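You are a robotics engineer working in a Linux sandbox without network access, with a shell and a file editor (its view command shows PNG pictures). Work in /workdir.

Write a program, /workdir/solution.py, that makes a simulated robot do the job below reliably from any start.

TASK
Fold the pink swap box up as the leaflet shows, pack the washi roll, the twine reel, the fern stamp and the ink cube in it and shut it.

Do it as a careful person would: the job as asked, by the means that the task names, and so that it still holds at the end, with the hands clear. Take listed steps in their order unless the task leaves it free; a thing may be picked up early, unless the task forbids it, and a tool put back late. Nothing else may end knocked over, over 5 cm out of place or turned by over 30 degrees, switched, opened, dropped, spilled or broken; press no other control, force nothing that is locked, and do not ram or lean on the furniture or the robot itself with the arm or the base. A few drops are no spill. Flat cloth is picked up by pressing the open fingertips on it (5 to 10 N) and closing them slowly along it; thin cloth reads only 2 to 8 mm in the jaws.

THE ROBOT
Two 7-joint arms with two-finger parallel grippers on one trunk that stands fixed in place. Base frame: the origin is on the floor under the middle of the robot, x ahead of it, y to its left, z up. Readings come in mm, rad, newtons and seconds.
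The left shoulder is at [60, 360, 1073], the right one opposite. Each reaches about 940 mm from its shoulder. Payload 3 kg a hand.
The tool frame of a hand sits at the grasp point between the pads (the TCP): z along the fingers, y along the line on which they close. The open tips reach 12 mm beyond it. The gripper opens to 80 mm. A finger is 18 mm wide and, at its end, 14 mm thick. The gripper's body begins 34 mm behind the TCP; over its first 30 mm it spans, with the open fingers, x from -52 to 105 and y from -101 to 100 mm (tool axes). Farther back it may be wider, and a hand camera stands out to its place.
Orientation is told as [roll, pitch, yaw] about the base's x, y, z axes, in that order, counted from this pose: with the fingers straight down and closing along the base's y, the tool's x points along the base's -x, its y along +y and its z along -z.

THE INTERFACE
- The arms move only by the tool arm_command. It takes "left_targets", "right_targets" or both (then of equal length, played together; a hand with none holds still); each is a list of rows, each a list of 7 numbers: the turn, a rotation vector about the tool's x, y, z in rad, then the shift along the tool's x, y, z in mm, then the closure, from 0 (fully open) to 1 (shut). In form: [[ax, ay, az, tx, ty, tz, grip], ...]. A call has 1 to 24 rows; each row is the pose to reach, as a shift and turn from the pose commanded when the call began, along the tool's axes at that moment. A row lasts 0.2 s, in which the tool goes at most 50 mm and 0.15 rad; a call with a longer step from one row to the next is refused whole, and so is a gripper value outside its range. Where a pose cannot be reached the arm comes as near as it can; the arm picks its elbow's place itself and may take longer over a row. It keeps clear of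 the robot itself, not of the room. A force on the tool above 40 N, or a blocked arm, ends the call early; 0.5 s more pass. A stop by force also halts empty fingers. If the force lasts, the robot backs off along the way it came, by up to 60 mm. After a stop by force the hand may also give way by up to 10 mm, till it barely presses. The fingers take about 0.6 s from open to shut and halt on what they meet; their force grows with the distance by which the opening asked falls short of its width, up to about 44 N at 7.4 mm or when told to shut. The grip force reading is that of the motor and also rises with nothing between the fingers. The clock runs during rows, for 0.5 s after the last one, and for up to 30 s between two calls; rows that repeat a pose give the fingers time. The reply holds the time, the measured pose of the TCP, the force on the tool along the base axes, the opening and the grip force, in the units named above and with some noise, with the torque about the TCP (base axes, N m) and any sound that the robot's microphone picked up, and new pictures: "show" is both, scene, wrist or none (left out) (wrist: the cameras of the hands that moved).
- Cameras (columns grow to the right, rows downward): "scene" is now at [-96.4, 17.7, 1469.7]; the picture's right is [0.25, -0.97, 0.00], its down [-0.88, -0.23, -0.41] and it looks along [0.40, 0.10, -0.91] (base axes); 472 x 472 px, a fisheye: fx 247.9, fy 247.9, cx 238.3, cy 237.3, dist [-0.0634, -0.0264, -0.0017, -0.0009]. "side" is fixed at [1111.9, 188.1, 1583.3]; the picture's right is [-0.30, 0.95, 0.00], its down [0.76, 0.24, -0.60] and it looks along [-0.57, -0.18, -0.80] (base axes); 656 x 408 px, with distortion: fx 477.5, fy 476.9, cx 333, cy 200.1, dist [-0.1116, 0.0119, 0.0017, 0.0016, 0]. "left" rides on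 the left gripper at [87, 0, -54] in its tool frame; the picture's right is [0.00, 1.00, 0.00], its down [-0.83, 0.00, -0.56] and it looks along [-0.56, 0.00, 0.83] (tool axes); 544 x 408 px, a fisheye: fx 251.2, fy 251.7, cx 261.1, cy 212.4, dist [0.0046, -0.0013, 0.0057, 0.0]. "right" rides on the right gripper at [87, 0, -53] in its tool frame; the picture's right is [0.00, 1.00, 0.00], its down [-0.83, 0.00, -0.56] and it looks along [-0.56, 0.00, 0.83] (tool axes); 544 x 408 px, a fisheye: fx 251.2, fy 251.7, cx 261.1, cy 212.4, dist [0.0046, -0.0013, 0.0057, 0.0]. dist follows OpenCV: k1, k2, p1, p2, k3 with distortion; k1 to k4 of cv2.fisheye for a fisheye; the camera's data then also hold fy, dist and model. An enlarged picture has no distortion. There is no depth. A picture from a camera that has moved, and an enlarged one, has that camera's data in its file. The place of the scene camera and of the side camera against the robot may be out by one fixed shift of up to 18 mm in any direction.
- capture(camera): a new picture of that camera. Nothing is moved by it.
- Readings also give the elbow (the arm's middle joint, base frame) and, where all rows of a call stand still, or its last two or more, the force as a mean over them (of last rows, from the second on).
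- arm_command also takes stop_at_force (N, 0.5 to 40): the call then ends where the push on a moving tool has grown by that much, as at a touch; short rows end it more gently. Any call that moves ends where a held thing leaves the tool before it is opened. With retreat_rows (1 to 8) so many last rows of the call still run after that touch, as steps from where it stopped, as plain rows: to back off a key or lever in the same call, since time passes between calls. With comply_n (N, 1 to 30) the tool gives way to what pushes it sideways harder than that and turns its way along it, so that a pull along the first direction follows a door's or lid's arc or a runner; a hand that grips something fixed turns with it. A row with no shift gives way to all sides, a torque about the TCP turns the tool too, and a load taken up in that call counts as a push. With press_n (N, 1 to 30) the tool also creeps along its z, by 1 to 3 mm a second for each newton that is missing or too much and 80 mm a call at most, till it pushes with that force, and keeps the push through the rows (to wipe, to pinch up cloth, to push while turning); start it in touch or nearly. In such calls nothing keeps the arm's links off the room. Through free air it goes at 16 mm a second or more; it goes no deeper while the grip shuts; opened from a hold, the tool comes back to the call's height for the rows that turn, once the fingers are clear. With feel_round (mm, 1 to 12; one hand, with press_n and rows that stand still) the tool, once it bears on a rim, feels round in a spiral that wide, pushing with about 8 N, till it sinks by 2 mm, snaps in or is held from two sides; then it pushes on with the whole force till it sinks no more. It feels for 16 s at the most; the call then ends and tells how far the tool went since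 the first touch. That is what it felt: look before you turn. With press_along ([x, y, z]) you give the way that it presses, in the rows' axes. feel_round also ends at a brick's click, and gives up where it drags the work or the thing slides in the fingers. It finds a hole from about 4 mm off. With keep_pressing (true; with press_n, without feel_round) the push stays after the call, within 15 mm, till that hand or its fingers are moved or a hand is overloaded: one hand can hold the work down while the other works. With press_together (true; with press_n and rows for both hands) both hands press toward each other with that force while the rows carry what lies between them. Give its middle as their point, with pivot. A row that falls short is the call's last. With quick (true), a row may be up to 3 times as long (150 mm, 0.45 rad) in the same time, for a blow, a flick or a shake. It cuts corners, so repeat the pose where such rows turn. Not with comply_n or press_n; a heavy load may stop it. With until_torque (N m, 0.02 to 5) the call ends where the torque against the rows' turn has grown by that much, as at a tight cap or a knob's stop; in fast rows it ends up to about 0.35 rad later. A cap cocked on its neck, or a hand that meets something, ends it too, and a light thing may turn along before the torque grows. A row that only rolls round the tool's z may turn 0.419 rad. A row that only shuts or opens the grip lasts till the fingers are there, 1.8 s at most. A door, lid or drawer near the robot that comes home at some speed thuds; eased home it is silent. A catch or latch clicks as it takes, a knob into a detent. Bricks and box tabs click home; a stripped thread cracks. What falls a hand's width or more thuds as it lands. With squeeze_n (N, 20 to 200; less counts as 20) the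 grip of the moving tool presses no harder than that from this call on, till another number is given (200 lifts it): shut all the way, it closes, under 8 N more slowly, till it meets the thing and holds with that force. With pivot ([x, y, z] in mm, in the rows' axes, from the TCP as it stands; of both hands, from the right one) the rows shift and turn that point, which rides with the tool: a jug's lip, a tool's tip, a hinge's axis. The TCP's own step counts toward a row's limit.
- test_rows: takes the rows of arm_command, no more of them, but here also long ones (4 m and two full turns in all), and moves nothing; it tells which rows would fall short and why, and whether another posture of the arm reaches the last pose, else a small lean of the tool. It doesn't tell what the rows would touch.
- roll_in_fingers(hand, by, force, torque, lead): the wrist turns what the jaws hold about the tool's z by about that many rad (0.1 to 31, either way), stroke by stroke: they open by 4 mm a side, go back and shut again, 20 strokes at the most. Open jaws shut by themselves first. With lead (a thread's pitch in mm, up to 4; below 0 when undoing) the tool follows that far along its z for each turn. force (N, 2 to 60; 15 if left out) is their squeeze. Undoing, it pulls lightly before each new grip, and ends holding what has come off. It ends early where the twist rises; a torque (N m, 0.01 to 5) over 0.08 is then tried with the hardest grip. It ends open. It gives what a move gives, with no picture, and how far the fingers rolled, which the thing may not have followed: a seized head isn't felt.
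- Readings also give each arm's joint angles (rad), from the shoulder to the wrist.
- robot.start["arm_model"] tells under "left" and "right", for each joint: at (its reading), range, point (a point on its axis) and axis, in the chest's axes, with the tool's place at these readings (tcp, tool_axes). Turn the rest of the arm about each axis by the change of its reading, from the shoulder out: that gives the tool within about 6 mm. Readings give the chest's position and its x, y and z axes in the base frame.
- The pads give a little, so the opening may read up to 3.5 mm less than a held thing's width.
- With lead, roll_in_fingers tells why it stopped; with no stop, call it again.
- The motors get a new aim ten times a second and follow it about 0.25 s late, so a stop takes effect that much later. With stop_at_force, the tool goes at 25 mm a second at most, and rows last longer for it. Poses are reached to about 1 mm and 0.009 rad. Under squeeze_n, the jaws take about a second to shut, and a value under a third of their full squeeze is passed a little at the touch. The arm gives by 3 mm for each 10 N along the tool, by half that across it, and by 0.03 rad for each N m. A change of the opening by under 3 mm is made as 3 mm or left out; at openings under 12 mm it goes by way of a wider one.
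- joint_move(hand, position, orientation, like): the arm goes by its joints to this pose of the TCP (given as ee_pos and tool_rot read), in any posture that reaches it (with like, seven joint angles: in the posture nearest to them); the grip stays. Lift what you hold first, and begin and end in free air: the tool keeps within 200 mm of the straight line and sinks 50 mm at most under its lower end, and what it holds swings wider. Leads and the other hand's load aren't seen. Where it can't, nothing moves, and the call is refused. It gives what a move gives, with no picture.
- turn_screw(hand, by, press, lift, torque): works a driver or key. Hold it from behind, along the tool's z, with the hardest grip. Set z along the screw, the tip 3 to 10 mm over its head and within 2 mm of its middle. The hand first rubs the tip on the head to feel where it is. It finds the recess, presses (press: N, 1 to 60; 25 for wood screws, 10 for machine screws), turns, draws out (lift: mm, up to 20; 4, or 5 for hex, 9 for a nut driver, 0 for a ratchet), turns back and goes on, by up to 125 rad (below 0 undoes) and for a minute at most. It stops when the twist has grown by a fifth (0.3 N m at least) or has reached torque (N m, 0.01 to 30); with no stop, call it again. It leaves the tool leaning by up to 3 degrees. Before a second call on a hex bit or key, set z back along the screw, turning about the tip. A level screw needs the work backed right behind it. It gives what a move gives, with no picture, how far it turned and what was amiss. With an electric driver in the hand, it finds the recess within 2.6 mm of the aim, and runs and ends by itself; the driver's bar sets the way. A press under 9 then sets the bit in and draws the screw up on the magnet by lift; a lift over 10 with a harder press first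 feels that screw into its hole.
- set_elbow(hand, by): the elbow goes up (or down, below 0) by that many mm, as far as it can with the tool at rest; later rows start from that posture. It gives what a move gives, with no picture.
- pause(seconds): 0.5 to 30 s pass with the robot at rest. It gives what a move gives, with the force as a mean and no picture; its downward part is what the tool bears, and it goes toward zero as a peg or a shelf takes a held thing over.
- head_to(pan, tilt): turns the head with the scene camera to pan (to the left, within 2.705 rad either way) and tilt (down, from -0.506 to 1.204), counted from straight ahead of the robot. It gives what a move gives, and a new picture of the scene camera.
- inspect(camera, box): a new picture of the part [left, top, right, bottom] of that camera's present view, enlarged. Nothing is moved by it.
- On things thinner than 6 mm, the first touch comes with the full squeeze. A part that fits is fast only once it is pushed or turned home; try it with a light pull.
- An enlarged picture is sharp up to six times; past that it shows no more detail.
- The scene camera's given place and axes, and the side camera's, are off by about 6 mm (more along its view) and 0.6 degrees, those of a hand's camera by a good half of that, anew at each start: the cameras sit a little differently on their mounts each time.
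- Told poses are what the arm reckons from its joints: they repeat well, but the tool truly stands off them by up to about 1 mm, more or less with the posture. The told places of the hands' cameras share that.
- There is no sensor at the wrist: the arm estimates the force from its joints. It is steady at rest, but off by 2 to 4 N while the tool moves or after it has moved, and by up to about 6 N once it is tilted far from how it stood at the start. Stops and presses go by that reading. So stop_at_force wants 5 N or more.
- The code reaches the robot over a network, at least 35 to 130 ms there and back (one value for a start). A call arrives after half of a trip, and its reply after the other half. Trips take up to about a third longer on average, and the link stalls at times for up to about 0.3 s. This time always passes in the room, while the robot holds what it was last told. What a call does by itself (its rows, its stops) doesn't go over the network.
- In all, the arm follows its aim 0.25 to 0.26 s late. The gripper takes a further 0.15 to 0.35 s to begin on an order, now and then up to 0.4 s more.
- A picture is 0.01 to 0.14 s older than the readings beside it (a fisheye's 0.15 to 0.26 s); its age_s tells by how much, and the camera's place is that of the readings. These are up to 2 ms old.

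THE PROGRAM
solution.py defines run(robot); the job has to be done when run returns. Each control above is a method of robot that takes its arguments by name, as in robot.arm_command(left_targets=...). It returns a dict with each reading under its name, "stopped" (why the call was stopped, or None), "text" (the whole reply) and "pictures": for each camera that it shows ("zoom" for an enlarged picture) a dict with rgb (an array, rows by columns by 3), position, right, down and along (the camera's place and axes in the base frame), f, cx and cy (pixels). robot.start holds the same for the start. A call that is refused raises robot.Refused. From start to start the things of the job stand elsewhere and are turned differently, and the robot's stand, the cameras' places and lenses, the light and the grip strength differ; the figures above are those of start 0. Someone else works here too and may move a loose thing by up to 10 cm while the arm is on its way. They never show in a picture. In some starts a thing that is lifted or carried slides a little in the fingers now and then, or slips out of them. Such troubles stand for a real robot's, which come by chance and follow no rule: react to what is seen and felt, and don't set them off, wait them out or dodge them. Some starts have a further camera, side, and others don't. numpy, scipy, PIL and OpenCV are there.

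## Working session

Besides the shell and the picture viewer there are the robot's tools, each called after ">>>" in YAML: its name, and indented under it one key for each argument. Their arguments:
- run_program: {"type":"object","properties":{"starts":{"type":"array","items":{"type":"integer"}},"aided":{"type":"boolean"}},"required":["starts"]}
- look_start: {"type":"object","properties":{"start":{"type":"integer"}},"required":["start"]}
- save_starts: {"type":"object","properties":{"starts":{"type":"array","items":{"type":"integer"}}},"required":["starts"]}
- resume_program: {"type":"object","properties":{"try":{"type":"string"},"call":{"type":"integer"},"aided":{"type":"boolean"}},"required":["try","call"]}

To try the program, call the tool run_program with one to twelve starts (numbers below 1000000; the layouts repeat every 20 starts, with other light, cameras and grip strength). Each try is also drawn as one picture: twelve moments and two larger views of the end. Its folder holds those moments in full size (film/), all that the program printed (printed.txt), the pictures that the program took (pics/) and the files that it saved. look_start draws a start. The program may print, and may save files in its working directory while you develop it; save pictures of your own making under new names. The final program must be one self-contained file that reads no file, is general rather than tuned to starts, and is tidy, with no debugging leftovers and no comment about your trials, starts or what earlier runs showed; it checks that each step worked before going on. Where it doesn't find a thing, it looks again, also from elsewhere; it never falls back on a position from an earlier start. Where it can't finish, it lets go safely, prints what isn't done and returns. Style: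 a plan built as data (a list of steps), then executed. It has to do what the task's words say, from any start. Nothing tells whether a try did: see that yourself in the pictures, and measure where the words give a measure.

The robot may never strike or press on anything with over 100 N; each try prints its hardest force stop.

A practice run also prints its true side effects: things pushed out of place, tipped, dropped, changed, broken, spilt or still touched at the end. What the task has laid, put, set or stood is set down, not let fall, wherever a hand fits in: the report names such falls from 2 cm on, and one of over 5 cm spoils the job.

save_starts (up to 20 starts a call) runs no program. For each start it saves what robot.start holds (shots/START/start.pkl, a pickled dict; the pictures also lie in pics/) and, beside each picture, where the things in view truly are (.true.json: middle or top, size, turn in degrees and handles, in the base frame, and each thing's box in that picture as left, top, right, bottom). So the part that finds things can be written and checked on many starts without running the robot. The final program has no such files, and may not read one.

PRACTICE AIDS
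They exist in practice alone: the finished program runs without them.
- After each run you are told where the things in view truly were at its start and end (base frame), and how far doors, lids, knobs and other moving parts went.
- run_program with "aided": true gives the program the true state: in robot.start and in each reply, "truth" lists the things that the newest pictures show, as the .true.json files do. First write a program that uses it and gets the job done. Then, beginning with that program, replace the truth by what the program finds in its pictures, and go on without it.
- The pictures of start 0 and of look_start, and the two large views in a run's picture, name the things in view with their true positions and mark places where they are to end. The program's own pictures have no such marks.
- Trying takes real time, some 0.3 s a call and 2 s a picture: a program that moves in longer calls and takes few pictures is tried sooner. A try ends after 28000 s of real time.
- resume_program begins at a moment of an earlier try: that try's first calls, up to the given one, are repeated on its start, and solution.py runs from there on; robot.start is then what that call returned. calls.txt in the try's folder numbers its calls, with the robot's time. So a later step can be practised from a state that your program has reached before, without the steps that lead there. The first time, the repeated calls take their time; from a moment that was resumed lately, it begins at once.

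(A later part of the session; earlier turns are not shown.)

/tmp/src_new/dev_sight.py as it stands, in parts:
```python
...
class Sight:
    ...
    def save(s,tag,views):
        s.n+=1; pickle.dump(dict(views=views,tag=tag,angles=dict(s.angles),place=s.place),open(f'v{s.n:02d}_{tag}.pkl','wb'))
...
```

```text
truly, parts that move: pink swap box left back ear turns from 90 (shut) to 0 (open) degrees: 0 at the start, -12.4 to 152.4 on the way, 90.1 at the end; pink swap box back wall turns from 90 (shut) to 0 (open) degrees: -0 at the start, -1.1 to 90.6 on the way, 90.6 at the end; pink swap box left side turns from 90 (shut) to 0 (open) degrees: 0 at the start, 0 to 140.3 on the way, 89.7 at the end; pink swap box left lid wing turns from 90 (shut) to 0 (open) degrees: 0 at the start, 0 to 106.9 on the way, 87.5 at the end; pink swap box lid turns from 90 (shut) to 0 (open) degrees: 0 at the start, -0.6 to 92.3 on the way, 92.3 at the end; pink swap box right back ear turns from 90 (shut) to 0 (open) degrees: 0 at the start, -14.3 to 151.3 on the way, 90.1 at the end; pink swap box right side turns from 90 (shut) to 0 (open) degrees: 0 at the start, 0 to 141.2 on the way, 89.6 at the end; pink swap box right lid wing turns from 90 (shut) to 0 (open) degrees: 0 at the start, 0 to 103 on the way, 87.4 at the end
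Trouble in "pack the fern stamp": stopped in row 4 (right hand): the held thing left the tool; the commanded pose is now the measured one
The box is folded, packed and shut.

start 884573: the program ran to its end; ended at 1266 s after 722 calls; force stops 0; side effects: none; picture: runs/134_start884573/film.png
truly, at the start (base frame, mm): pink swap box middle [495.0, 162.0, 761.0], turned 5.0 degrees; washi roll middle [521.0, -101.0, 774.0], turned -93.0 degrees; pink swap box inside top [495.0, 164.0, 763.0], turned 5.0 degrees; twine reel middle [517.0, -180.0, 779.0], turned -93.0 degrees; fern stamp middle [441.0, -96.0, 775.0], turned -89.0 degrees; ink cube middle [437.0, -176.0, 774.0], turned -98.0 degrees; journal cover middle [732.0, -235.0, 799.0], turned to -0.0 degrees (shut 0.0, open 192.0); box leaflet middle [715.0, 250.0, 883.0], turned -90.0 degrees; brown junk journal middle [738.0, -242.0, 779.0], turned -102.0 degrees; cream goods tray middle [479.0, -138.0, 766.0], turned -93.0 degrees; pink swap box right side middle [590.0, 171.0, 761.0], turned to 0.0 degrees (shut 90.0, open 0.0); pink swap box right back ear middle [581.0, 270.0, 761.0], turned to 0.0 degrees (shut 90.0, open 0.0); pink swap box right front ear middle [599.0, 68.0, 761.0], turned to -0.0 degrees (shut 90.0, open 0.0); pink swap box back wall middle [486.0, 263.0, 761.0], turned to -0.0 degrees (shut 90.0, open 0.0); pink swap box front wall middle [504.0, 62.0, 761.0], turned to -0.0 degrees (shut 90.0, open 0.0); pink swap box wall top middle [506.0, 37.0, 761.0], turned to 0.0 degrees (shut 90.0, open 0.0)
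truly, at the end (base frame, mm): pink swap box middle [484.0, 138.0, 761.0], turned -4.0 degrees; washi roll middle [459.0, 175.0, 773.0], turned -37.0 degrees; pink swap box inside top [484.0, 139.0, 763.0], turned -4.0 degrees; twine reel middle [518.0, 172.0, 778.0], turned -163.0 degrees; fern stamp middle [513.0, 110.0, 774.0], turned 177.0 degrees; ink cube middle [453.0, 116.0, 773.0], turned 176.0 degrees; pink swap box wall top middle [479.0, 62.0, 804.0], turned to 93.2 degrees (shut 90.0, open 0.0); pink swap box front wall middle [479.0, 59.0, 783.0], turned to 89.3 degrees (shut 90.0, open 0.0); pink swap box inner wall middle [479.0, 66.0, 783.0], turned to 85.8 degrees (shut 90.0, open 0.0); pink swap box right front ear middle [526.0, 59.0, 783.0], turned to 89.5 degrees (shut 90.0, open 0.0); pink swap box left front ear middle [432.0, 65.0, 783.0], turned to 89.5 degrees (shut 90.0, open 0.0); pink swap box lid flap middle [480.0, 74.0, 780.0], turned to 103.4 degrees (shut 90.0, open 0.0); cream goods tray middle [479.0, -138.0, 766.0], turned -93.0 degrees; pink swap box lid middle [485.0, 142.0, 801.0], turned to 92.4 degrees (shut 90.0, open 0.0); pink swap box back wall middle [490.0, 216.0, 783.0], turned to 90.6 degrees (shut 90.0, open 0.0); pink swap box right back ear middle [539.0, 210.0, 783.0], turned to 90.1 degrees (shut 90.0, open 0.0)
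truly, parts that move: journal cover turns from 0 (shut) to 192 (open) degrees: -0 at the start, -0 to -0 on the way, -0 at the end; pink swap box right side turns from 90 (shut) to 0 (open) degrees: 0 at the start, 0 to 140.6 on the way, 89.5 at the end; pink swap box right back ear turns from 90 (shut) to 0 (open) degrees: 0 at the start, -13 to 153 on the way, 90.1 at the end; pink swap box right front ear turns from 90 (shut) to 0 (open) degrees: -0 at the start, -13 to 151.1 on the way, 89.5 at the end; pink swap box back wall turns from 90 (shut) to 0 (open) degrees: -0 at the start, -1.2 to 90.6 on the way, 90.6 at the end; pink swap box front wall turns from 90 (shut) to 0 (open) degrees: -0 at the start, -0 to 90.7 on the way, 89.3 at the end; pink swap box wall top turns from 90 (shut) to 0 (open) degrees: 0 at the start, 0 to 98.4 on the way, 93.2 at the end; pink swap box inner wall turns from 90 (shut) to 0 (open) degrees: 0 at the start, 0 to 105.1 on the way, 85.8 at the end
The box is folded, packed and shut.

start 895694: the program ran to its end; ended at 1121 s after 649 calls; force stops 0; side effects: none; picture: runs/134_start895694/film.png
truly, at the start (base frame, mm): pink swap box middle [599.0, 263.0, 761.0], turned -5.0 degrees; washi roll middle [631.0, -8.0, 774.0], turned -92.0 degrees; pink swap box inside top [599.0, 265.0, 763.0], turned -5.0 degrees; twine reel middle [628.0, -88.0, 779.0], turned -92.0 degrees; fern stamp middle [551.0, -5.0, 775.0], turned -88.0 degrees; ink cube middle [548.0, -85.0, 774.0], turned -97.0 degrees; cream goods tray middle [589.0, -46.0, 766.0], turned -92.0 degrees; pink swap box left side middle [504.0, 272.0, 761.0], turned to 0.0 degrees (shut 90.0, open 0.0); pink swap box left front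 ear middle [495.0, 169.0, 761.0], turned to -0.0 degrees (shut 90.0, open 0.0); pink swap box left back ear middle [513.0, 371.0, 761.0], turned to 0.0 degrees (shut 90.0, open 0.0); pink swap box front wall middle [590.0, 163.0, 761.0], turned to -0.0 degrees (shut 90.0, open 0.0); pink swap box wall top middle [588.0, 138.0, 761.0], turned to 0.0 degrees (shut 90.0, open 0.0); pink swap box inner wall middle [585.0, 114.0, 761.0], turned to 0.0 degrees (shut 90.0, open 0.0); pink swap box back wall middle [608.0, 364.0, 761.0], turned to -0.0 degrees (shut 90.0, open 0.0); journal cover middle [832.0, -135.0, 799.0], turned to -0.0 degrees (shut 0.0, open 192.0); brown junk journal middle [838.0, -142.0, 779.0], turned -102.0 degrees
truly, at the end (base frame, mm): pink swap box middle [534.0, 203.0, 761.0], turned -4.0 degrees; washi roll middle [507.0, 242.0, 773.0], turned -31.0 degrees; pink swap box inside top [534.0, 205.0, 763.0], turned -4.0 degrees; twine reel middle [568.0, 240.0, 778.0], turned -162.0 degrees; fern stamp middle [560.0, 176.0, 774.0], turned -4.0 degrees; ink cube middle [503.0, 181.0, 773.0], turned 176.0 degrees; pink swap box wall top middle [529.0, 127.0, 804.0], turned to 90.9 degrees (shut 90.0, open 0.0); pink swap box front wall middle [528.0, 124.0, 783.0], turned to 89.3 degrees (shut 90.0, open 0.0); pink swap box inner wall middle [529.0, 131.0, 783.0], turned to 88.2 degrees (shut 90.0, open 0.0); pink swap box right front ear middle [575.0, 124.0, 783.0], turned to 89.5 degrees (shut 90.0, open 0.0); pink swap box left front ear middle [482.0, 131.0, 783.0], turned to 89.5 degrees (shut 90.0, open 0.0); pink swap box lid flap middle [529.0, 137.0, 781.0], turned to 98.6 degrees (shut 90.0, open 0.0); cream goods tray middle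 [590.0, -46.0, 766.0], turned -93.0 degrees; pink swap box back wall middle [540.0, 282.0, 783.0], turned to 90.6 degrees (shut 90.0, open 0.0); pink swap box lid middle [535.0, 207.0, 801.0], turned to 92.2 degrees (shut 90.0, open 0.0); pink swap box right back ear middle [590.0, 275.0, 783.0], turned to 90.0 degrees (shut 90.0, open 0.0)
truly, parts that move: pink swap box left side turns from 90 (shut) to 0 (open) degrees: 0 at the start, 0 to 141.2 on the way, 89.9 at the end; pink swap box left front ear turns from 90 (shut) to 0 (open) degrees: -0 at the start, -14.4 to 151.6 on the way, 89.5 at the end; pink swap box left back ear turns from 90 (shut) to 0 (open) degrees: 0 at the start, -14.3 to 152.1 on the way, 90 at the end; pink swap box front wall turns from 90 (shut) to 0 (open) degrees: -0 at the start, -0 to 91.1 on the way, 89.3 at the end; pink swap box wall top turns from 90 (shut) to 0 (open) degrees: 0 at the start, 0 to 98.9 on the way, 90.9 at the end; pink swap box inner wall turns from 90 (shut) to 0 (open) degrees: 0 at the start, 0 to 108.6 on the way, 88.2 at the end; pink swap box back wall turns from 90 (shut) to 0 (open) degrees: -0 at the start, -1.1 to 90.6 on the way, 90.6 at the end; journal cover turns from 0 (shut) to 192 (open) degrees: -0 at the start, -0 to -0 on the way, -0 at the end
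The box is folded, packed and shut.

start 906815: the program ran to its end; ended at 1116 s after 649 calls; force stops 0; side effects: none; picture: runs/134_start906815/film.png
truly, at the start (base frame, mm): pink swap box middle [629.0, 235.0, 761.0], turned 2.0 degrees; washi roll middle [680.0, -1.0, 774.0], turned -92.0 degrees; pink swap box inside top [629.0, 237.0, 763.0], turned 2.0 degrees; twine reel middle [677.0, -81.0, 779.0], turned -92.0 degrees; fern stamp middle [600.0, 2.0, 775.0], turned -88.0 degrees; ink cube middle [597.0, -78.0, 774.0], turned -97.0 degrees; pink swap box back wall middle [625.0, 336.0, 761.0], turned to -0.0 degrees (shut 90.0, open 0.0); pink swap box left side middle [533.0, 232.0, 761.0], turned to 0.0 degrees (shut 90.0, open 0.0); pink swap box right side middle [724.0, 239.0, 761.0], turned to 0.0 degrees (shut 90.0, open 0.0); pink swap box left back ear middle [530.0, 332.0, 761.0], turned to 0.0 degrees (shut 90.0, open 0.0); pink swap box front wall middle [633.0, 135.0, 761.0], turned to -0.0 degrees (shut 90.0, open 0.0); pink swap box right back ear middle [720.0, 339.0, 761.0], turned to 0.0 degrees (shut 90.0, open 0.0); pink swap box wall top middle [633.0, 110.0, 761.0], turned to 0.0 degrees (shut 90.0, open 0.0); pink swap box left front ear middle [537.0, 129.0, 761.0], turned to -0.0 degrees (shut 90.0, open 0.0); pink swap box right front ear middle [728.0, 136.0, 761.0], turned to -0.0 degrees (shut 90.0, open 0.0); box leaflet middle [865.0, 350.0, 883.0], turned -90.0 degrees
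truly, at the end (base frame, mm): pink swap box middle [584.0, 212.0, 761.0], turned -4.0 degrees; washi roll middle [559.0, 250.0, 773.0], turned -31.0 degrees; pink swap box inside top [585.0, 213.0, 763.0], turned -4.0 degrees; twine reel middle [616.0, 248.0, 778.0], turned -161.0 degrees; fern stamp middle [612.0, 185.0, 774.0], turned -3.0 degrees; ink cube middle [553.0, 189.0, 773.0], turned 176.0 degrees; pink swap box wall top middle [579.0, 136.0, 805.0], turned to 90.3 degrees (shut 90.0, open 0.0); pink swap box front wall middle [579.0, 132.0, 783.0], turned to 89.3 degrees (shut 90.0, open 0.0); pink swap box inner wall middle [580.0, 140.0, 783.0], turned to 88.7 degrees (shut 90.0, open 0.0); pink swap box right front ear middle [626.0, 133.0, 783.0], turned to 89.5 degrees (shut 90.0, open 0.0); pink swap box lid flap middle [580.0, 146.0, 782.0], turned to 98.3 degrees (shut 90.0, open 0.0); pink swap box left front ear middle [532.0, 139.0, 783.0], turned to 89.5 degrees (shut 90.0, open 0.0); cream goods tray middle [639.0, -40.0, 766.0], turned -92.0 degrees; pink swap box lid middle [585.0, 216.0, 802.0], turned to 91.6 degrees (shut 90.0, open 0.0); pink swap box back wall middle [590.0, 290.0, 783.0], turned to 90.6 degrees (shut 90.0, open 0.0); pink swap box right back ear middle [639.0, 284.0, 783.0], turned to 90.0 degrees (shut 90.0, open 0.0)
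truly, parts that move: pink swap box back wall turns from 90 (shut) to 0 (open) degrees: -0 at the start, -1.1 to 90.6 on the way, 90.6 at the end; pink swap box left side turns from 90 (shut) to 0 (open) degrees: 0 at the start, 0 to 140.7 on the way, 89.6 at the end; pink swap box right side turns from 90 (shut) to 0 (open) degrees: 0 at the start, 0 to 139.6 on the way, 89.3 at the end; pink swap box left back ear turns from 90 (shut) to 0 (open) degrees: 0 at the start, -13.3 to 152.3 on the way, 90.1 at the end; pink swap box front wall turns from 90 (shut) to 0 (open) degrees: -0 at the start, -0 to 90.8 on the way, 89.3 at the end; pink swap box right back ear turns from 90 (shut) to 0 (open) degrees: 0 at the start, -10.9 to 151.4 on the way, 90 at the end; pink swap box wall top turns from 90 (shut) to 0 (open) degrees: 0 at the start, 0 to 97.8 on the way, 90.3 at the end; pink swap box left front ear turns from 90 (shut) to 0 (open) degrees: -0 at the start, -13.3 to 152.1 on the way, 89.5 at the end
The box is folded, packed and shut.

start 917936: the program ran to its end; ended at 1094 s after 628 calls; force stops 0; side effects: none; picture: runs/134_start917936/film.png
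truly, at the start (base frame, mm): pink swap box middle [588.0, 173.0, 761.0], turned 13.0 degrees; washi roll middle [621.0, -97.0, 774.0], turned -87.0 degrees; pink swap box inside top [588.0, 174.0, 763.0], turned 13.0 degrees; twine reel middle [625.0, -177.0, 779.0], turned -87.0 degrees; fern stamp middle [541.0, -100.0, 775.0], turned -83.0 degrees; ink cube middle [545.0, -180.0, 774.0], turned -92.0 degrees; box leaflet middle [805.0, 252.0, 883.0], turned -89.0 degrees; cream goods tray middle [583.0, -138.0, 766.0], turned -87.0 degrees; pink swap box right back ear middle [658.0, 292.0, 761.0], turned to 0.0 degrees (shut 90.0, open 0.0); pink swap box right side middle [682.0, 195.0, 761.0], turned to 0.0 degrees (shut 90.0, open 0.0); pink swap box back wall middle [565.0, 271.0, 761.0], turned to -0.0 degrees (shut 90.0, open 0.0); pink swap box right lid wing middle [626.0, 386.0, 761.0], turned to 0.0 degrees (shut 90.0, open 0.0); pink swap box right front ear middle [705.0, 95.0, 761.0], turned to -0.0 degrees (shut 90.0, open 0.0); journal cover middle [832.0, -235.0, 799.0], turned to -0.0 degrees (shut 0.0, open 192.0); pink swap box lid middle [543.0, 363.0, 761.0], turned to 0.0 degrees (shut 90.0, open 0.0); pink swap box front wall middle [612.0, 74.0, 761.0], turned to -0.0 degrees (shut 90.0, open 0.0)
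truly, at the end (base frame, mm): pink swap box middle [536.0, 139.0, 761.0], turned -4.0 degrees; washi roll middle [507.0, 177.0, 773.0], turned -26.0 degrees; pink swap box inside top [536.0, 141.0, 763.0], turned -4.0 degrees; twine reel middle [568.0, 176.0, 778.0], turned -156.0 degrees; fern stamp middle [562.0, 112.0, 774.0], turned -3.0 degrees; ink cube middle [505.0, 118.0, 773.0], turned 176.0 degrees; pink swap box wall top middle [531.0, 63.0, 804.0], turned to 91.7 degrees (shut 90.0, open 0.0); pink swap box front wall middle [531.0, 60.0, 783.0], turned to 89.3 degrees (shut 90.0, open 0.0); pink swap box inner wall middle [531.0, 67.0, 783.0], turned to 87.3 degrees (shut 90.0, open 0.0); pink swap box left front ear middle [484.0, 66.0, 783.0], turned to 89.5 degrees (shut 90.0, open 0.0); pink swap box right front ear middle [578.0, 61.0, 783.0], turned to 89.5 degrees (shut 90.0, open 0.0); pink swap box lid flap middle [532.0, 73.0, 781.0], turned to 95.9 degrees (shut 90.0, open 0.0); cream goods tray middle [583.0, -138.0, 766.0], turned -87.0 degrees; pink swap box lid middle [536.0, 144.0, 801.0], turned to 92.1 degrees (shut 90.0, open 0.0); pink swap box back wall middle [541.0, 218.0, 783.0], turned to 90.6 degrees (shut 90.0, open 0.0); pink swap box left back ear middle [491.0, 218.0, 783.0], turned to 90.1 degrees (shut 90.0, open 0.0)
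truly, parts that move: pink swap box right back ear turns from 90 (shut) to 0 (open) degrees: 0 at the start, -9.3 to 150 on the way, 90 at the end; pink swap box right side turns from 90 (shut) to 0 (open) degrees: 0 at the start, 0 to 138.8 on the way, 89.4 at the end; pink swap box back wall turns from 90 (shut) to 0 (open) degrees: -0 at the start, -1.1 to 90.6 on the way, 90.6 at the end; pink swap box right lid wing turns from 90 (shut) to 0 (open) degrees: 0 at the start, 0 to 104.7 on the way, 87.4 at the end; pink swap box right front ear turns from 90 (shut) to 0 (open) degrees: -0 at the start, -9.3 to 149.5 on the way, 89.5 at the end; journal cover turns from 0 (shut) to 192 (open) degrees: -0 at the start, -0 to -0 on the way, -0 at the end; pink swap box lid turns from 90 (shut) to 0 (open) degrees: 0 at the start, -0.5 to 92.1 on the way, 92.1 at the end; pink swap box front wall turns from 90 (shut) to 0 (open) degrees: -0 at the start, -0 to 91.2 on the way, 89.3 at the end
The box is folded, packed and shut.

start 929057: the program ran to its end; ended at 1108 s after 640 calls; force stops 0; side effects: none; picture: runs/134_start929057/film.png
truly, at the start (base frame, mm): pink swap box middle [586.0, 40.0, 761.0], turned 13.0 degrees; washi roll middle [596.0, -244.0, 774.0], turned -96.0 degrees; pink swap box inside top [586.0, 41.0, 763.0], turned 13.0 degrees; twine reel middle [587.0, -323.0, 779.0], turned -96.0 degrees; fern stamp middle [517.0, -235.0, 775.0], turned -92.0 degrees; ink cube middle [508.0, -314.0, 774.0], turned -101.0 degrees; pink swap box left side middle [493.0, 19.0, 761.0], turned to 0.0 degrees (shut 90.0, open 0.0); pink swap box left back ear middle [471.0, 116.0, 761.0], turned to 0.0 degrees (shut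 90.0, open 0.0); cream goods tray middle [552.0, -279.0, 766.0], turned -96.0 degrees; pink swap box back wall middle [564.0, 138.0, 761.0], turned to -0.0 degrees (shut 90.0, open 0.0); pink swap box left front ear middle [515.0, -82.0, 761.0], turned to -0.0 degrees (shut 90.0, open 0.0); pink swap box front wall middle [608.0, -59.0, 761.0], turned to -0.0 degrees (shut 90.0, open 0.0); pink swap box wall top middle [613.0, -83.0, 761.0], turned to 0.0 degrees (shut 90.0, open 0.0); pink swap box right side middle [679.0, 60.0, 761.0], turned to 0.0 degrees (shut 90.0, open 0.0); pink swap box inner wall middle [619.0, -107.0, 761.0], turned to 0.0 degrees (shut 90.0, open 0.0); pink swap box right back ear middle [657.0, 158.0, 761.0], turned to 0.0 degrees (shut 90.0, open 0.0)
truly, at the end (base frame, mm): pink swap box middle [535.0, 138.0, 761.0], turned -4.0 degrees; washi roll middle [508.0, 177.0, 773.0], turned -36.0 degrees; pink swap box inside top [536.0, 140.0, 763.0], turned -4.0 degrees; twine reel middle [568.0, 174.0, 778.0], turned -166.0 degrees; fern stamp middle [563.0, 110.0, 774.0], turned 176.0 degrees; ink cube middle [502.0, 115.0, 773.0], turned 176.0 degrees; pink swap box wall top middle [530.0, 63.0, 804.0], turned to 93.8 degrees (shut 90.0, open 0.0); pink swap box front wall middle [530.0, 59.0, 783.0], turned to 89.3 degrees (shut 90.0, open 0.0); pink swap box inner wall middle [531.0, 66.0, 783.0], turned to 85.2 degrees (shut 90.0, open 0.0); pink swap box right front ear middle [577.0, 59.0, 783.0], turned to 89.5 degrees (shut 90.0, open 0.0); pink swap box left front ear middle [483.0, 66.0, 783.0], turned to 89.5 degrees (shut 90.0, open 0.0); pink swap box lid flap middle [531.0, 74.0, 781.0], turned to 102.4 degrees (shut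 90.0, open 0.0); pink swap box lid middle [536.0, 143.0, 801.0], turned to 91.9 degrees (shut 90.0, open 0.0); pink swap box back wall middle [541.0, 217.0, 783.0], turned to 90.6 degrees (shut 90.0, open 0.0); pink swap box right back ear middle [590.0, 211.0, 783.0], turned to 90.1 degrees (shut 90.0, open 0.0); pink swap box left back ear middle [491.0, 217.0, 783.0], turned to 90.1 degrees (shut 90.0, open 0.0)
truly, parts that move: pink swap box left side turns from 90 (shut) to 0 (open) degrees: 0 at the start, 0 to 138.4 on the way, 89.8 at the end; pink swap box left back ear turns from 90 (shut) to 0 (open) degrees: 0 at the start, -8.4 to 152.1 on the way, 90.1 at the end; pink swap box back wall turns from 90 (shut) to 0 (open) degrees: -0 at the start, -1.1 to 90.6 on the way, 90.6 at the end; pink swap box left front ear turns from 90 (shut) to 0 (open) degrees: -0 at the start, -8.4 to 149.5 on the way, 89.5 at the end; pink swap box front wall turns from 90 (shut) to 0 (open) degrees: -0 at the start, -0 to 90.7 on the way, 89.3 at the end; pink swap box wall top turns from 90 (shut) to 0 (open) degrees: 0 at the start, 0 to 97.7 on the way, 93.8 at the end; pink swap box right side turns from 90 (shut) to 0 (open) degrees: 0 at the start, 0 to 141 on the way, 89.6 at the end; pink swap box inner wall turns from 90 (shut) to 0 (open) degrees: 0 at the start, 0 to 105.4 on the way, 85.2 at the end
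The box is folded, packed and shut.

start 940178: the program ran to its end; ended at 1131 s after 648 calls; force stops 0; side effects: none; picture: runs/134_start940178/film.png
truly, at the start (base frame, mm): pink swap box middle [632.0, 141.0, 761.0], turned 10.0 degrees; washi roll middle [665.0, -103.0, 774.0], turned -90.0 degrees; pink swap box inside top [632.0, 142.0, 763.0], turned 10.0 degrees; twine reel middle [665.0, -183.0, 779.0], turned -90.0 degrees; fern stamp middle [585.0, -103.0, 775.0], turned -86.0 degrees; ink cube middle [585.0, -183.0, 774.0], turned -95.0 degrees; pink swap box left back ear middle [521.0, 223.0, 761.0], turned to 0.0 degrees (shut 90.0, open 0.0); pink swap box back wall middle [615.0, 240.0, 761.0], turned to -0.0 degrees (shut 90.0, open 0.0); cream goods tray middle [625.0, -143.0, 766.0], turned -90.0 degrees; pink swap box left lid wing middle [514.0, 322.0, 761.0], turned to 0.0 degrees (shut 90.0, open 0.0); pink swap box lid middle [599.0, 334.0, 761.0], turned to 0.0 degrees (shut 90.0, open 0.0); pink swap box left side middle [538.0, 125.0, 761.0], turned to 0.0 degrees (shut 90.0, open 0.0); pink swap box right back ear middle [709.0, 256.0, 761.0], turned to 0.0 degrees (shut 90.0, open 0.0); pink swap box right lid wing middle [683.0, 352.0, 761.0], turned to 0.0 degrees (shut 90.0, open 0.0); pink swap box lid flap middle [584.0, 424.0, 761.0], turned to 0.0 degrees (shut 90.0, open 0.0); pink swap box right side middle [727.0, 157.0, 761.0], turned to 0.0 degrees (shut 90.0, open 0.0)
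truly, at the end (base frame, mm): pink swap box middle [585.0, 138.0, 761.0], turned -3.0 degrees; washi roll middle [557.0, 177.0, 773.0], turned -28.0 degrees; pink swap box inside top [585.0, 140.0, 763.0], turned -3.0 degrees; twine reel middle [617.0, 176.0, 778.0], turned -158.0 degrees; fern stamp middle [613.0, 112.0, 774.0], turned -2.0 degrees; ink cube middle [555.0, 116.0, 773.0], turned 177.0 degrees; pink swap box wall top middle [582.0, 63.0, 805.0], turned to 90.5 degrees (shut 90.0, open 0.0); pink swap box front wall middle [582.0, 59.0, 783.0], turned to 89.3 degrees (shut 90.0, open 0.0); pink swap box inner wall middle [582.0, 66.0, 783.0], turned to 88.6 degrees (shut 90.0, open 0.0); pink swap box left front ear middle [535.0, 65.0, 783.0], turned to 89.5 degrees (shut 90.0, open 0.0); pink swap box right front ear middle [629.0, 60.0, 783.0], turned to 89.5 degrees (shut 90.0, open 0.0); pink swap box lid flap middle [582.0, 74.0, 781.0], turned to 101.8 degrees (shut 90.0, open 0.0); cream goods tray middle [625.0, -143.0, 766.0], turned -90.0 degrees; pink swap box lid middle [586.0, 143.0, 801.0], turned to 92.2 degrees (shut 90.0, open 0.0); pink swap box back wall middle [589.0, 217.0, 783.0], turned to 90.6 degrees (shut 90.0, open 0.0); pink swap box right back ear middle [639.0, 212.0, 783.0], turned to 90.0 degrees (shut 90.0, open 0.0)
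truly, parts that move: pink swap box left back ear turns from 90 (shut) to 0 (open) degrees: 0 at the start, -12 to 154.5 on the way, 90 at the end; pink swap box back wall turns from 90 (shut) to 0 (open) degrees: -0 at the start, -1 to 90.6 on the way, 90.6 at the end; pink swap box left lid wing turns from 90 (shut) to 0 (open) degrees: 0 at the start, 0 to 103.3 on the way, 87.4 at the end; pink swap box lid turns from 90 (shut) to 0 (open) degrees: 0 at the start, -0.5 to 92.2 on the way, 92.2 at the end; pink swap box left side turns from 90 (shut) to 0 (open) degrees: 0 at the start, 0 to 140.1 on the way, 89.4 at the end; pink swap box right back ear turns from 90 (shut) to 0 (open) degrees: 0 at the start, -12.7 to 150.6 on the way, 90 at the end; pink swap box right lid wing turns from 90 (shut) to 0 (open) degrees: 0 at the start, 0 to 104.1 on the way, 87.4 at the end; pink swap box lid flap turns from 90 (shut) to 0 (open) degrees: 0 at the start, -0.4 to 169.7 on the way, 101.8 at the end
The box is folded, packed and shut.

start 951299: the program ran to its end; ended at 1085 s after 615 calls; force stops 0; side effects: none; picture: runs/134_start951299/film.png
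truly, at the start (base frame, mm): pink swap box middle [630.0, 188.0, 761.0], turned 8.0 degrees; washi roll middle [675.0, -100.0, 774.0], turned -90.0 degrees; pink swap box inside top [630.0, 190.0, 763.0], turned 8.0 degrees; twine reel middle [675.0, -180.0, 779.0], turned -90.0 degrees; fern stamp middle [595.0, -100.0, 775.0], turned -86.0 degrees; ink cube middle [595.0, -180.0, 774.0], turned -95.0 degrees; pink swap box left back ear middle [522.0, 273.0, 761.0], turned to 0.0 degrees (shut 90.0, open 0.0); pink swap box left side middle [536.0, 174.0, 761.0], turned to 0.0 degrees (shut 90.0, open 0.0); cream goods tray middle [635.0, -140.0, 766.0], turned -90.0 degrees; pink swap box left lid wing middle [517.0, 373.0, 761.0], turned to 0.0 degrees (shut 90.0, open 0.0); pink swap box back wall middle [616.0, 288.0, 761.0], turned to -0.0 degrees (shut 90.0, open 0.0); pink swap box left front ear middle [551.0, 72.0, 761.0], turned to -0.0 degrees (shut 90.0, open 0.0); pink swap box lid middle [602.0, 382.0, 761.0], turned to 0.0 degrees (shut 90.0, open 0.0); pink swap box front wall middle [645.0, 88.0, 761.0], turned to -0.0 degrees (shut 90.0, open 0.0); pink swap box wall top middle [648.0, 64.0, 761.0], turned to 0.0 degrees (shut 90.0, open 0.0); pink swap box right back ear middle [710.0, 301.0, 761.0], turned to 0.0 degrees (shut 90.0, open 0.0)
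truly, at the end (base frame, mm): pink swap box middle [586.0, 140.0, 761.0], turned -4.0 degrees; washi roll middle [558.0, 177.0, 773.0], turned -29.0 degrees; pink swap box inside top [586.0, 142.0, 763.0], turned -4.0 degrees; twine reel middle [620.0, 175.0, 778.0], turned -159.0 degrees; fern stamp middle [611.0, 110.0, 774.0], turned -4.0 degrees; ink cube middle [554.0, 118.0, 773.0], turned 175.0 degrees; pink swap box wall top middle [581.0, 64.0, 804.0], turned to 93.5 degrees (shut 90.0, open 0.0); pink swap box front wall middle [581.0, 61.0, 783.0], turned to 89.3 degrees (shut 90.0, open 0.0); pink swap box inner wall middle [581.0, 68.0, 783.0], turned to 85.5 degrees (shut 90.0, open 0.0); pink swap box right front ear middle [628.0, 61.0, 783.0], turned to 89.5 degrees (shut 90.0, open 0.0); pink swap box left front ear middle [534.0, 68.0, 783.0], turned to 89.5 degrees (shut 90.0, open 0.0); pink swap box lid flap middle [582.0, 76.0, 780.0], turned to 103.5 degrees (shut 90.0, open 0.0); cream goods tray middle [635.0, -140.0, 766.0], turned -90.0 degrees; pink swap box lid middle [586.0, 145.0, 801.0], turned to 92.4 degrees (shut 90.0, open 0.0); pink swap box back wall middle [592.0, 219.0, 783.0], turned to 90.6 degrees (shut 90.0, open 0.0); pink swap box left back ear middle [542.0, 219.0, 783.0], turned to 90.0 degrees (shut 90.0, open 0.0)
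truly, parts that move: pink swap box left back ear turns from 90 (shut) to 0 (open) degrees: 0 at the start, -10.8 to 152.4 on the way, 90 at the end; pink swap box left side turns from 90 (shut) to 0 (open) degrees: 0 at the start, 0 to 139.6 on the way, 89.7 at the end; pink swap box left lid wing turns from 90 (shut) to 0 (open) degrees: 0 at the start, 0 to 107.1 on the way, 87.5 at the end; pink swap box back wall turns from 90 (shut) to 0 (open) degrees: -0 at the start, -1 to 90.6 on the way, 90.6 at the end; pink swap box left front ear turns from 90 (shut) to 0 (open) degrees: -0 at the start, -10.8 to 151.5 on the way, 89.5 at the end; pink swap box lid turns from 90 (shut) to 0 (open) degrees: 0 at the start, -0.5 to 92.4 on the way, 92.4 at the end; pink swap box front wall turns from 90 (shut) to 0 (open) degrees: -0 at the start, -0 to 90.7 on the way, 89.3 at the end; pink swap box wall top turns from 90 (shut) to 0 (open) degrees: 0 at the start, 0 to 97.7 on the way, 93.5 at the end
The box is folded, packed and shut.
```

```bash
cd /workdir && python3 - <<'E'
import glob
from PIL import Image, ImageDraw
fs=sorted(glob.glob('runs/128_*/film.png'))+sorted(glob.glob('runs/134_*/film.png'))
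W=340
S=Image.new('RGB',(5*W,4*W*400//540))
for i,f in enumerate(fs):
    im=Image.open(f).convert('RGB'); c=im.crop((690,600,1230,1000)).resize((W,W*400//540))
    ImageDraw.Draw(c).text((2,2),f.split('/')[1],fill='white')
    S.paste(c,((i%5)*W,(i//5)*(W*400//540)))
S.save('my/ends.png')
E
cmp solution.py /tmp/solution_new.py && echo "final = tested"; awk 'length>120' solution.py | wc -l; grep -n -i -E "truth|open\(|pickle|debug|TODO|start [0-9]|earlier|trial" solution.py; python3 -m pyflakes solution.py 2>&1 | head; sed -n 1,25p solution.py; grep -h Trouble runs/128_*/printed.txt runs/134_*/printed.txt | cut -c1-130
```

```text
final = tested
0
683:            trials = [state + unit[k] * (angle - state[k]) for angle in span(-36, 135, step)]
684:            state = max([state] + trials, key=score)
851:        self.background = []                # earlier views, without the item that is being packed
923:        numbers = climb(lambda trial: overlap(close, build(trial)), numbers, moves)
925:        numbers = climb(lambda trial: overlap([v for v in views if v not in close], build(trial)), numbers, moves)
python3.13: No module named pyflakes
"""Folds the pink swap box as its leaflet shows, packs the four goods in it and shuts it.

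Lengths are in mm and angles in degrees. Most places are given in the box frame: its origin lies on
the table under the middle of the box's floor, x points to the far side, y to the lid and z up.
"""
import re
from dataclasses import dataclass, field
from functools import partial
from itertools import product
from typing import Callable, NamedTuple, Optional

import cv2
import numpy as np
from scipy.ndimage import gaussian_filter, maximum_filter1d
from scipy.optimize import least_squares
from scipy.spatial.transform import Rotation

HANDS = ('left', 'right')
OTHER = {'left': 'right', 'right': 'left'}
UP = np.array([0.0, 0.0, 1.0])


class Trouble(Exception):
    """Something did not go as planned; the step may be tried again."""

Trouble in "slide the blank into place": stopped in row 2 (left hand): the force on the tool passed its limit at 40 N (the reading
Trouble in "pack the twine reel": stopped in row 4 (right hand): the held thing left the tool; the commanded pose is now the measu
Trouble in "pack the fern stamp": stopped in row 4 (right hand): the held thing left the tool; the commanded pose is now the measu
```

View /workdir/my/ends.png

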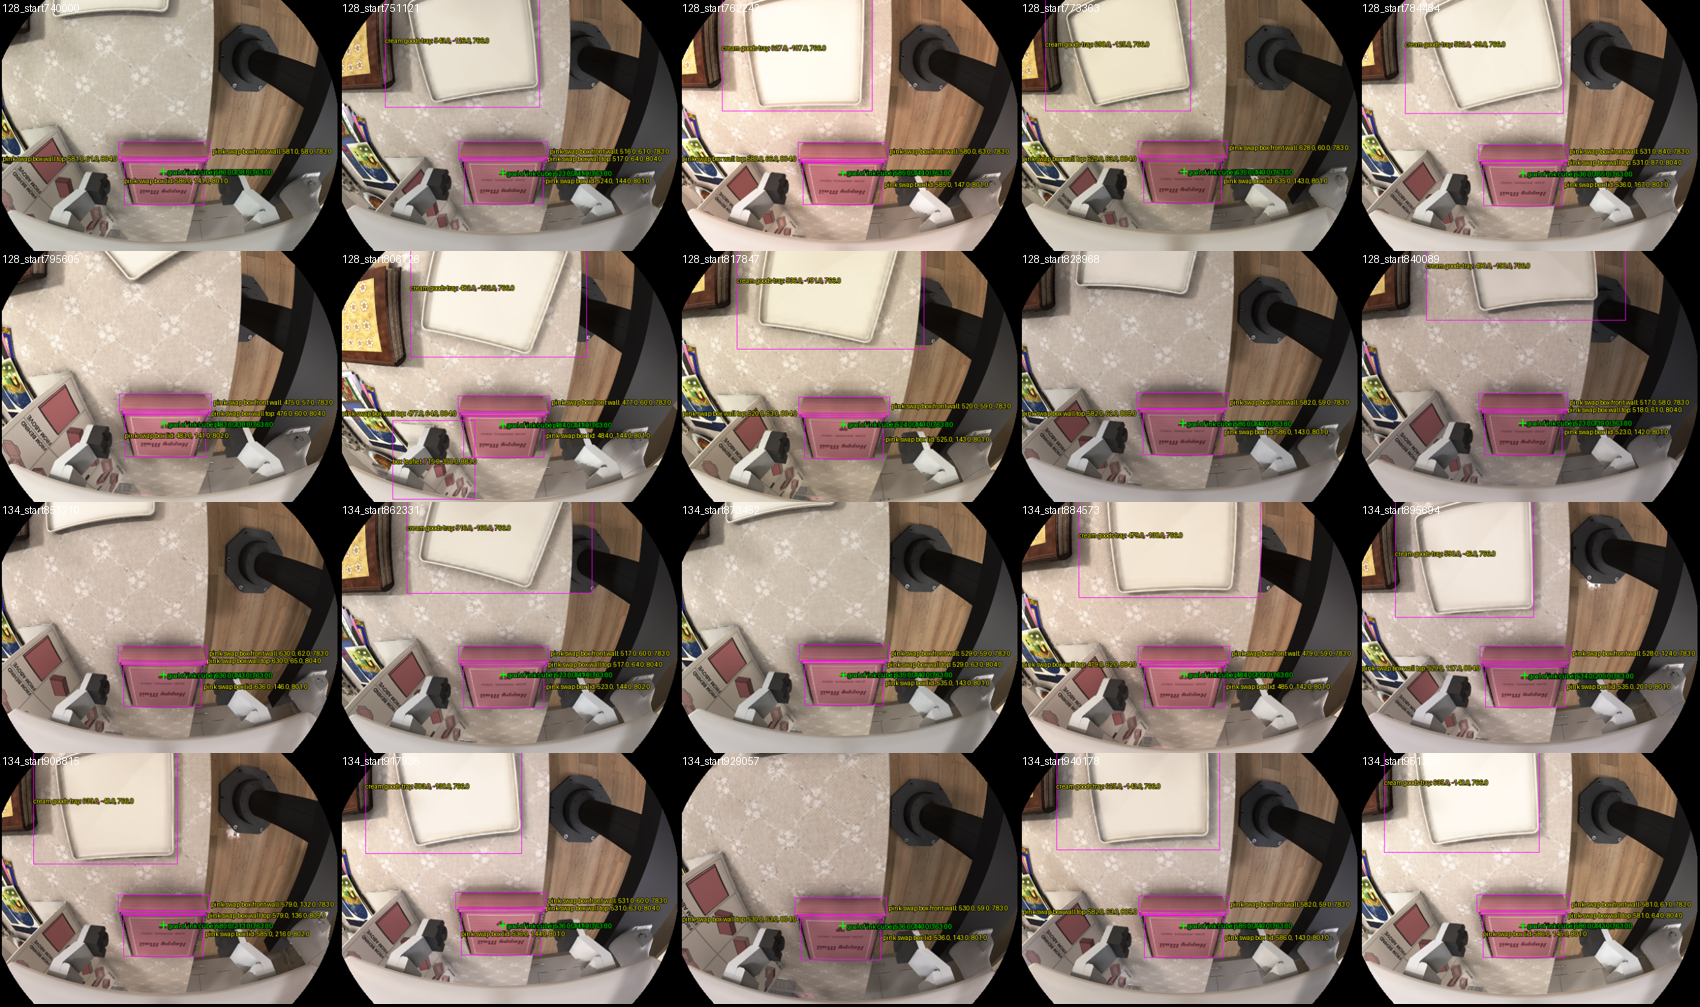

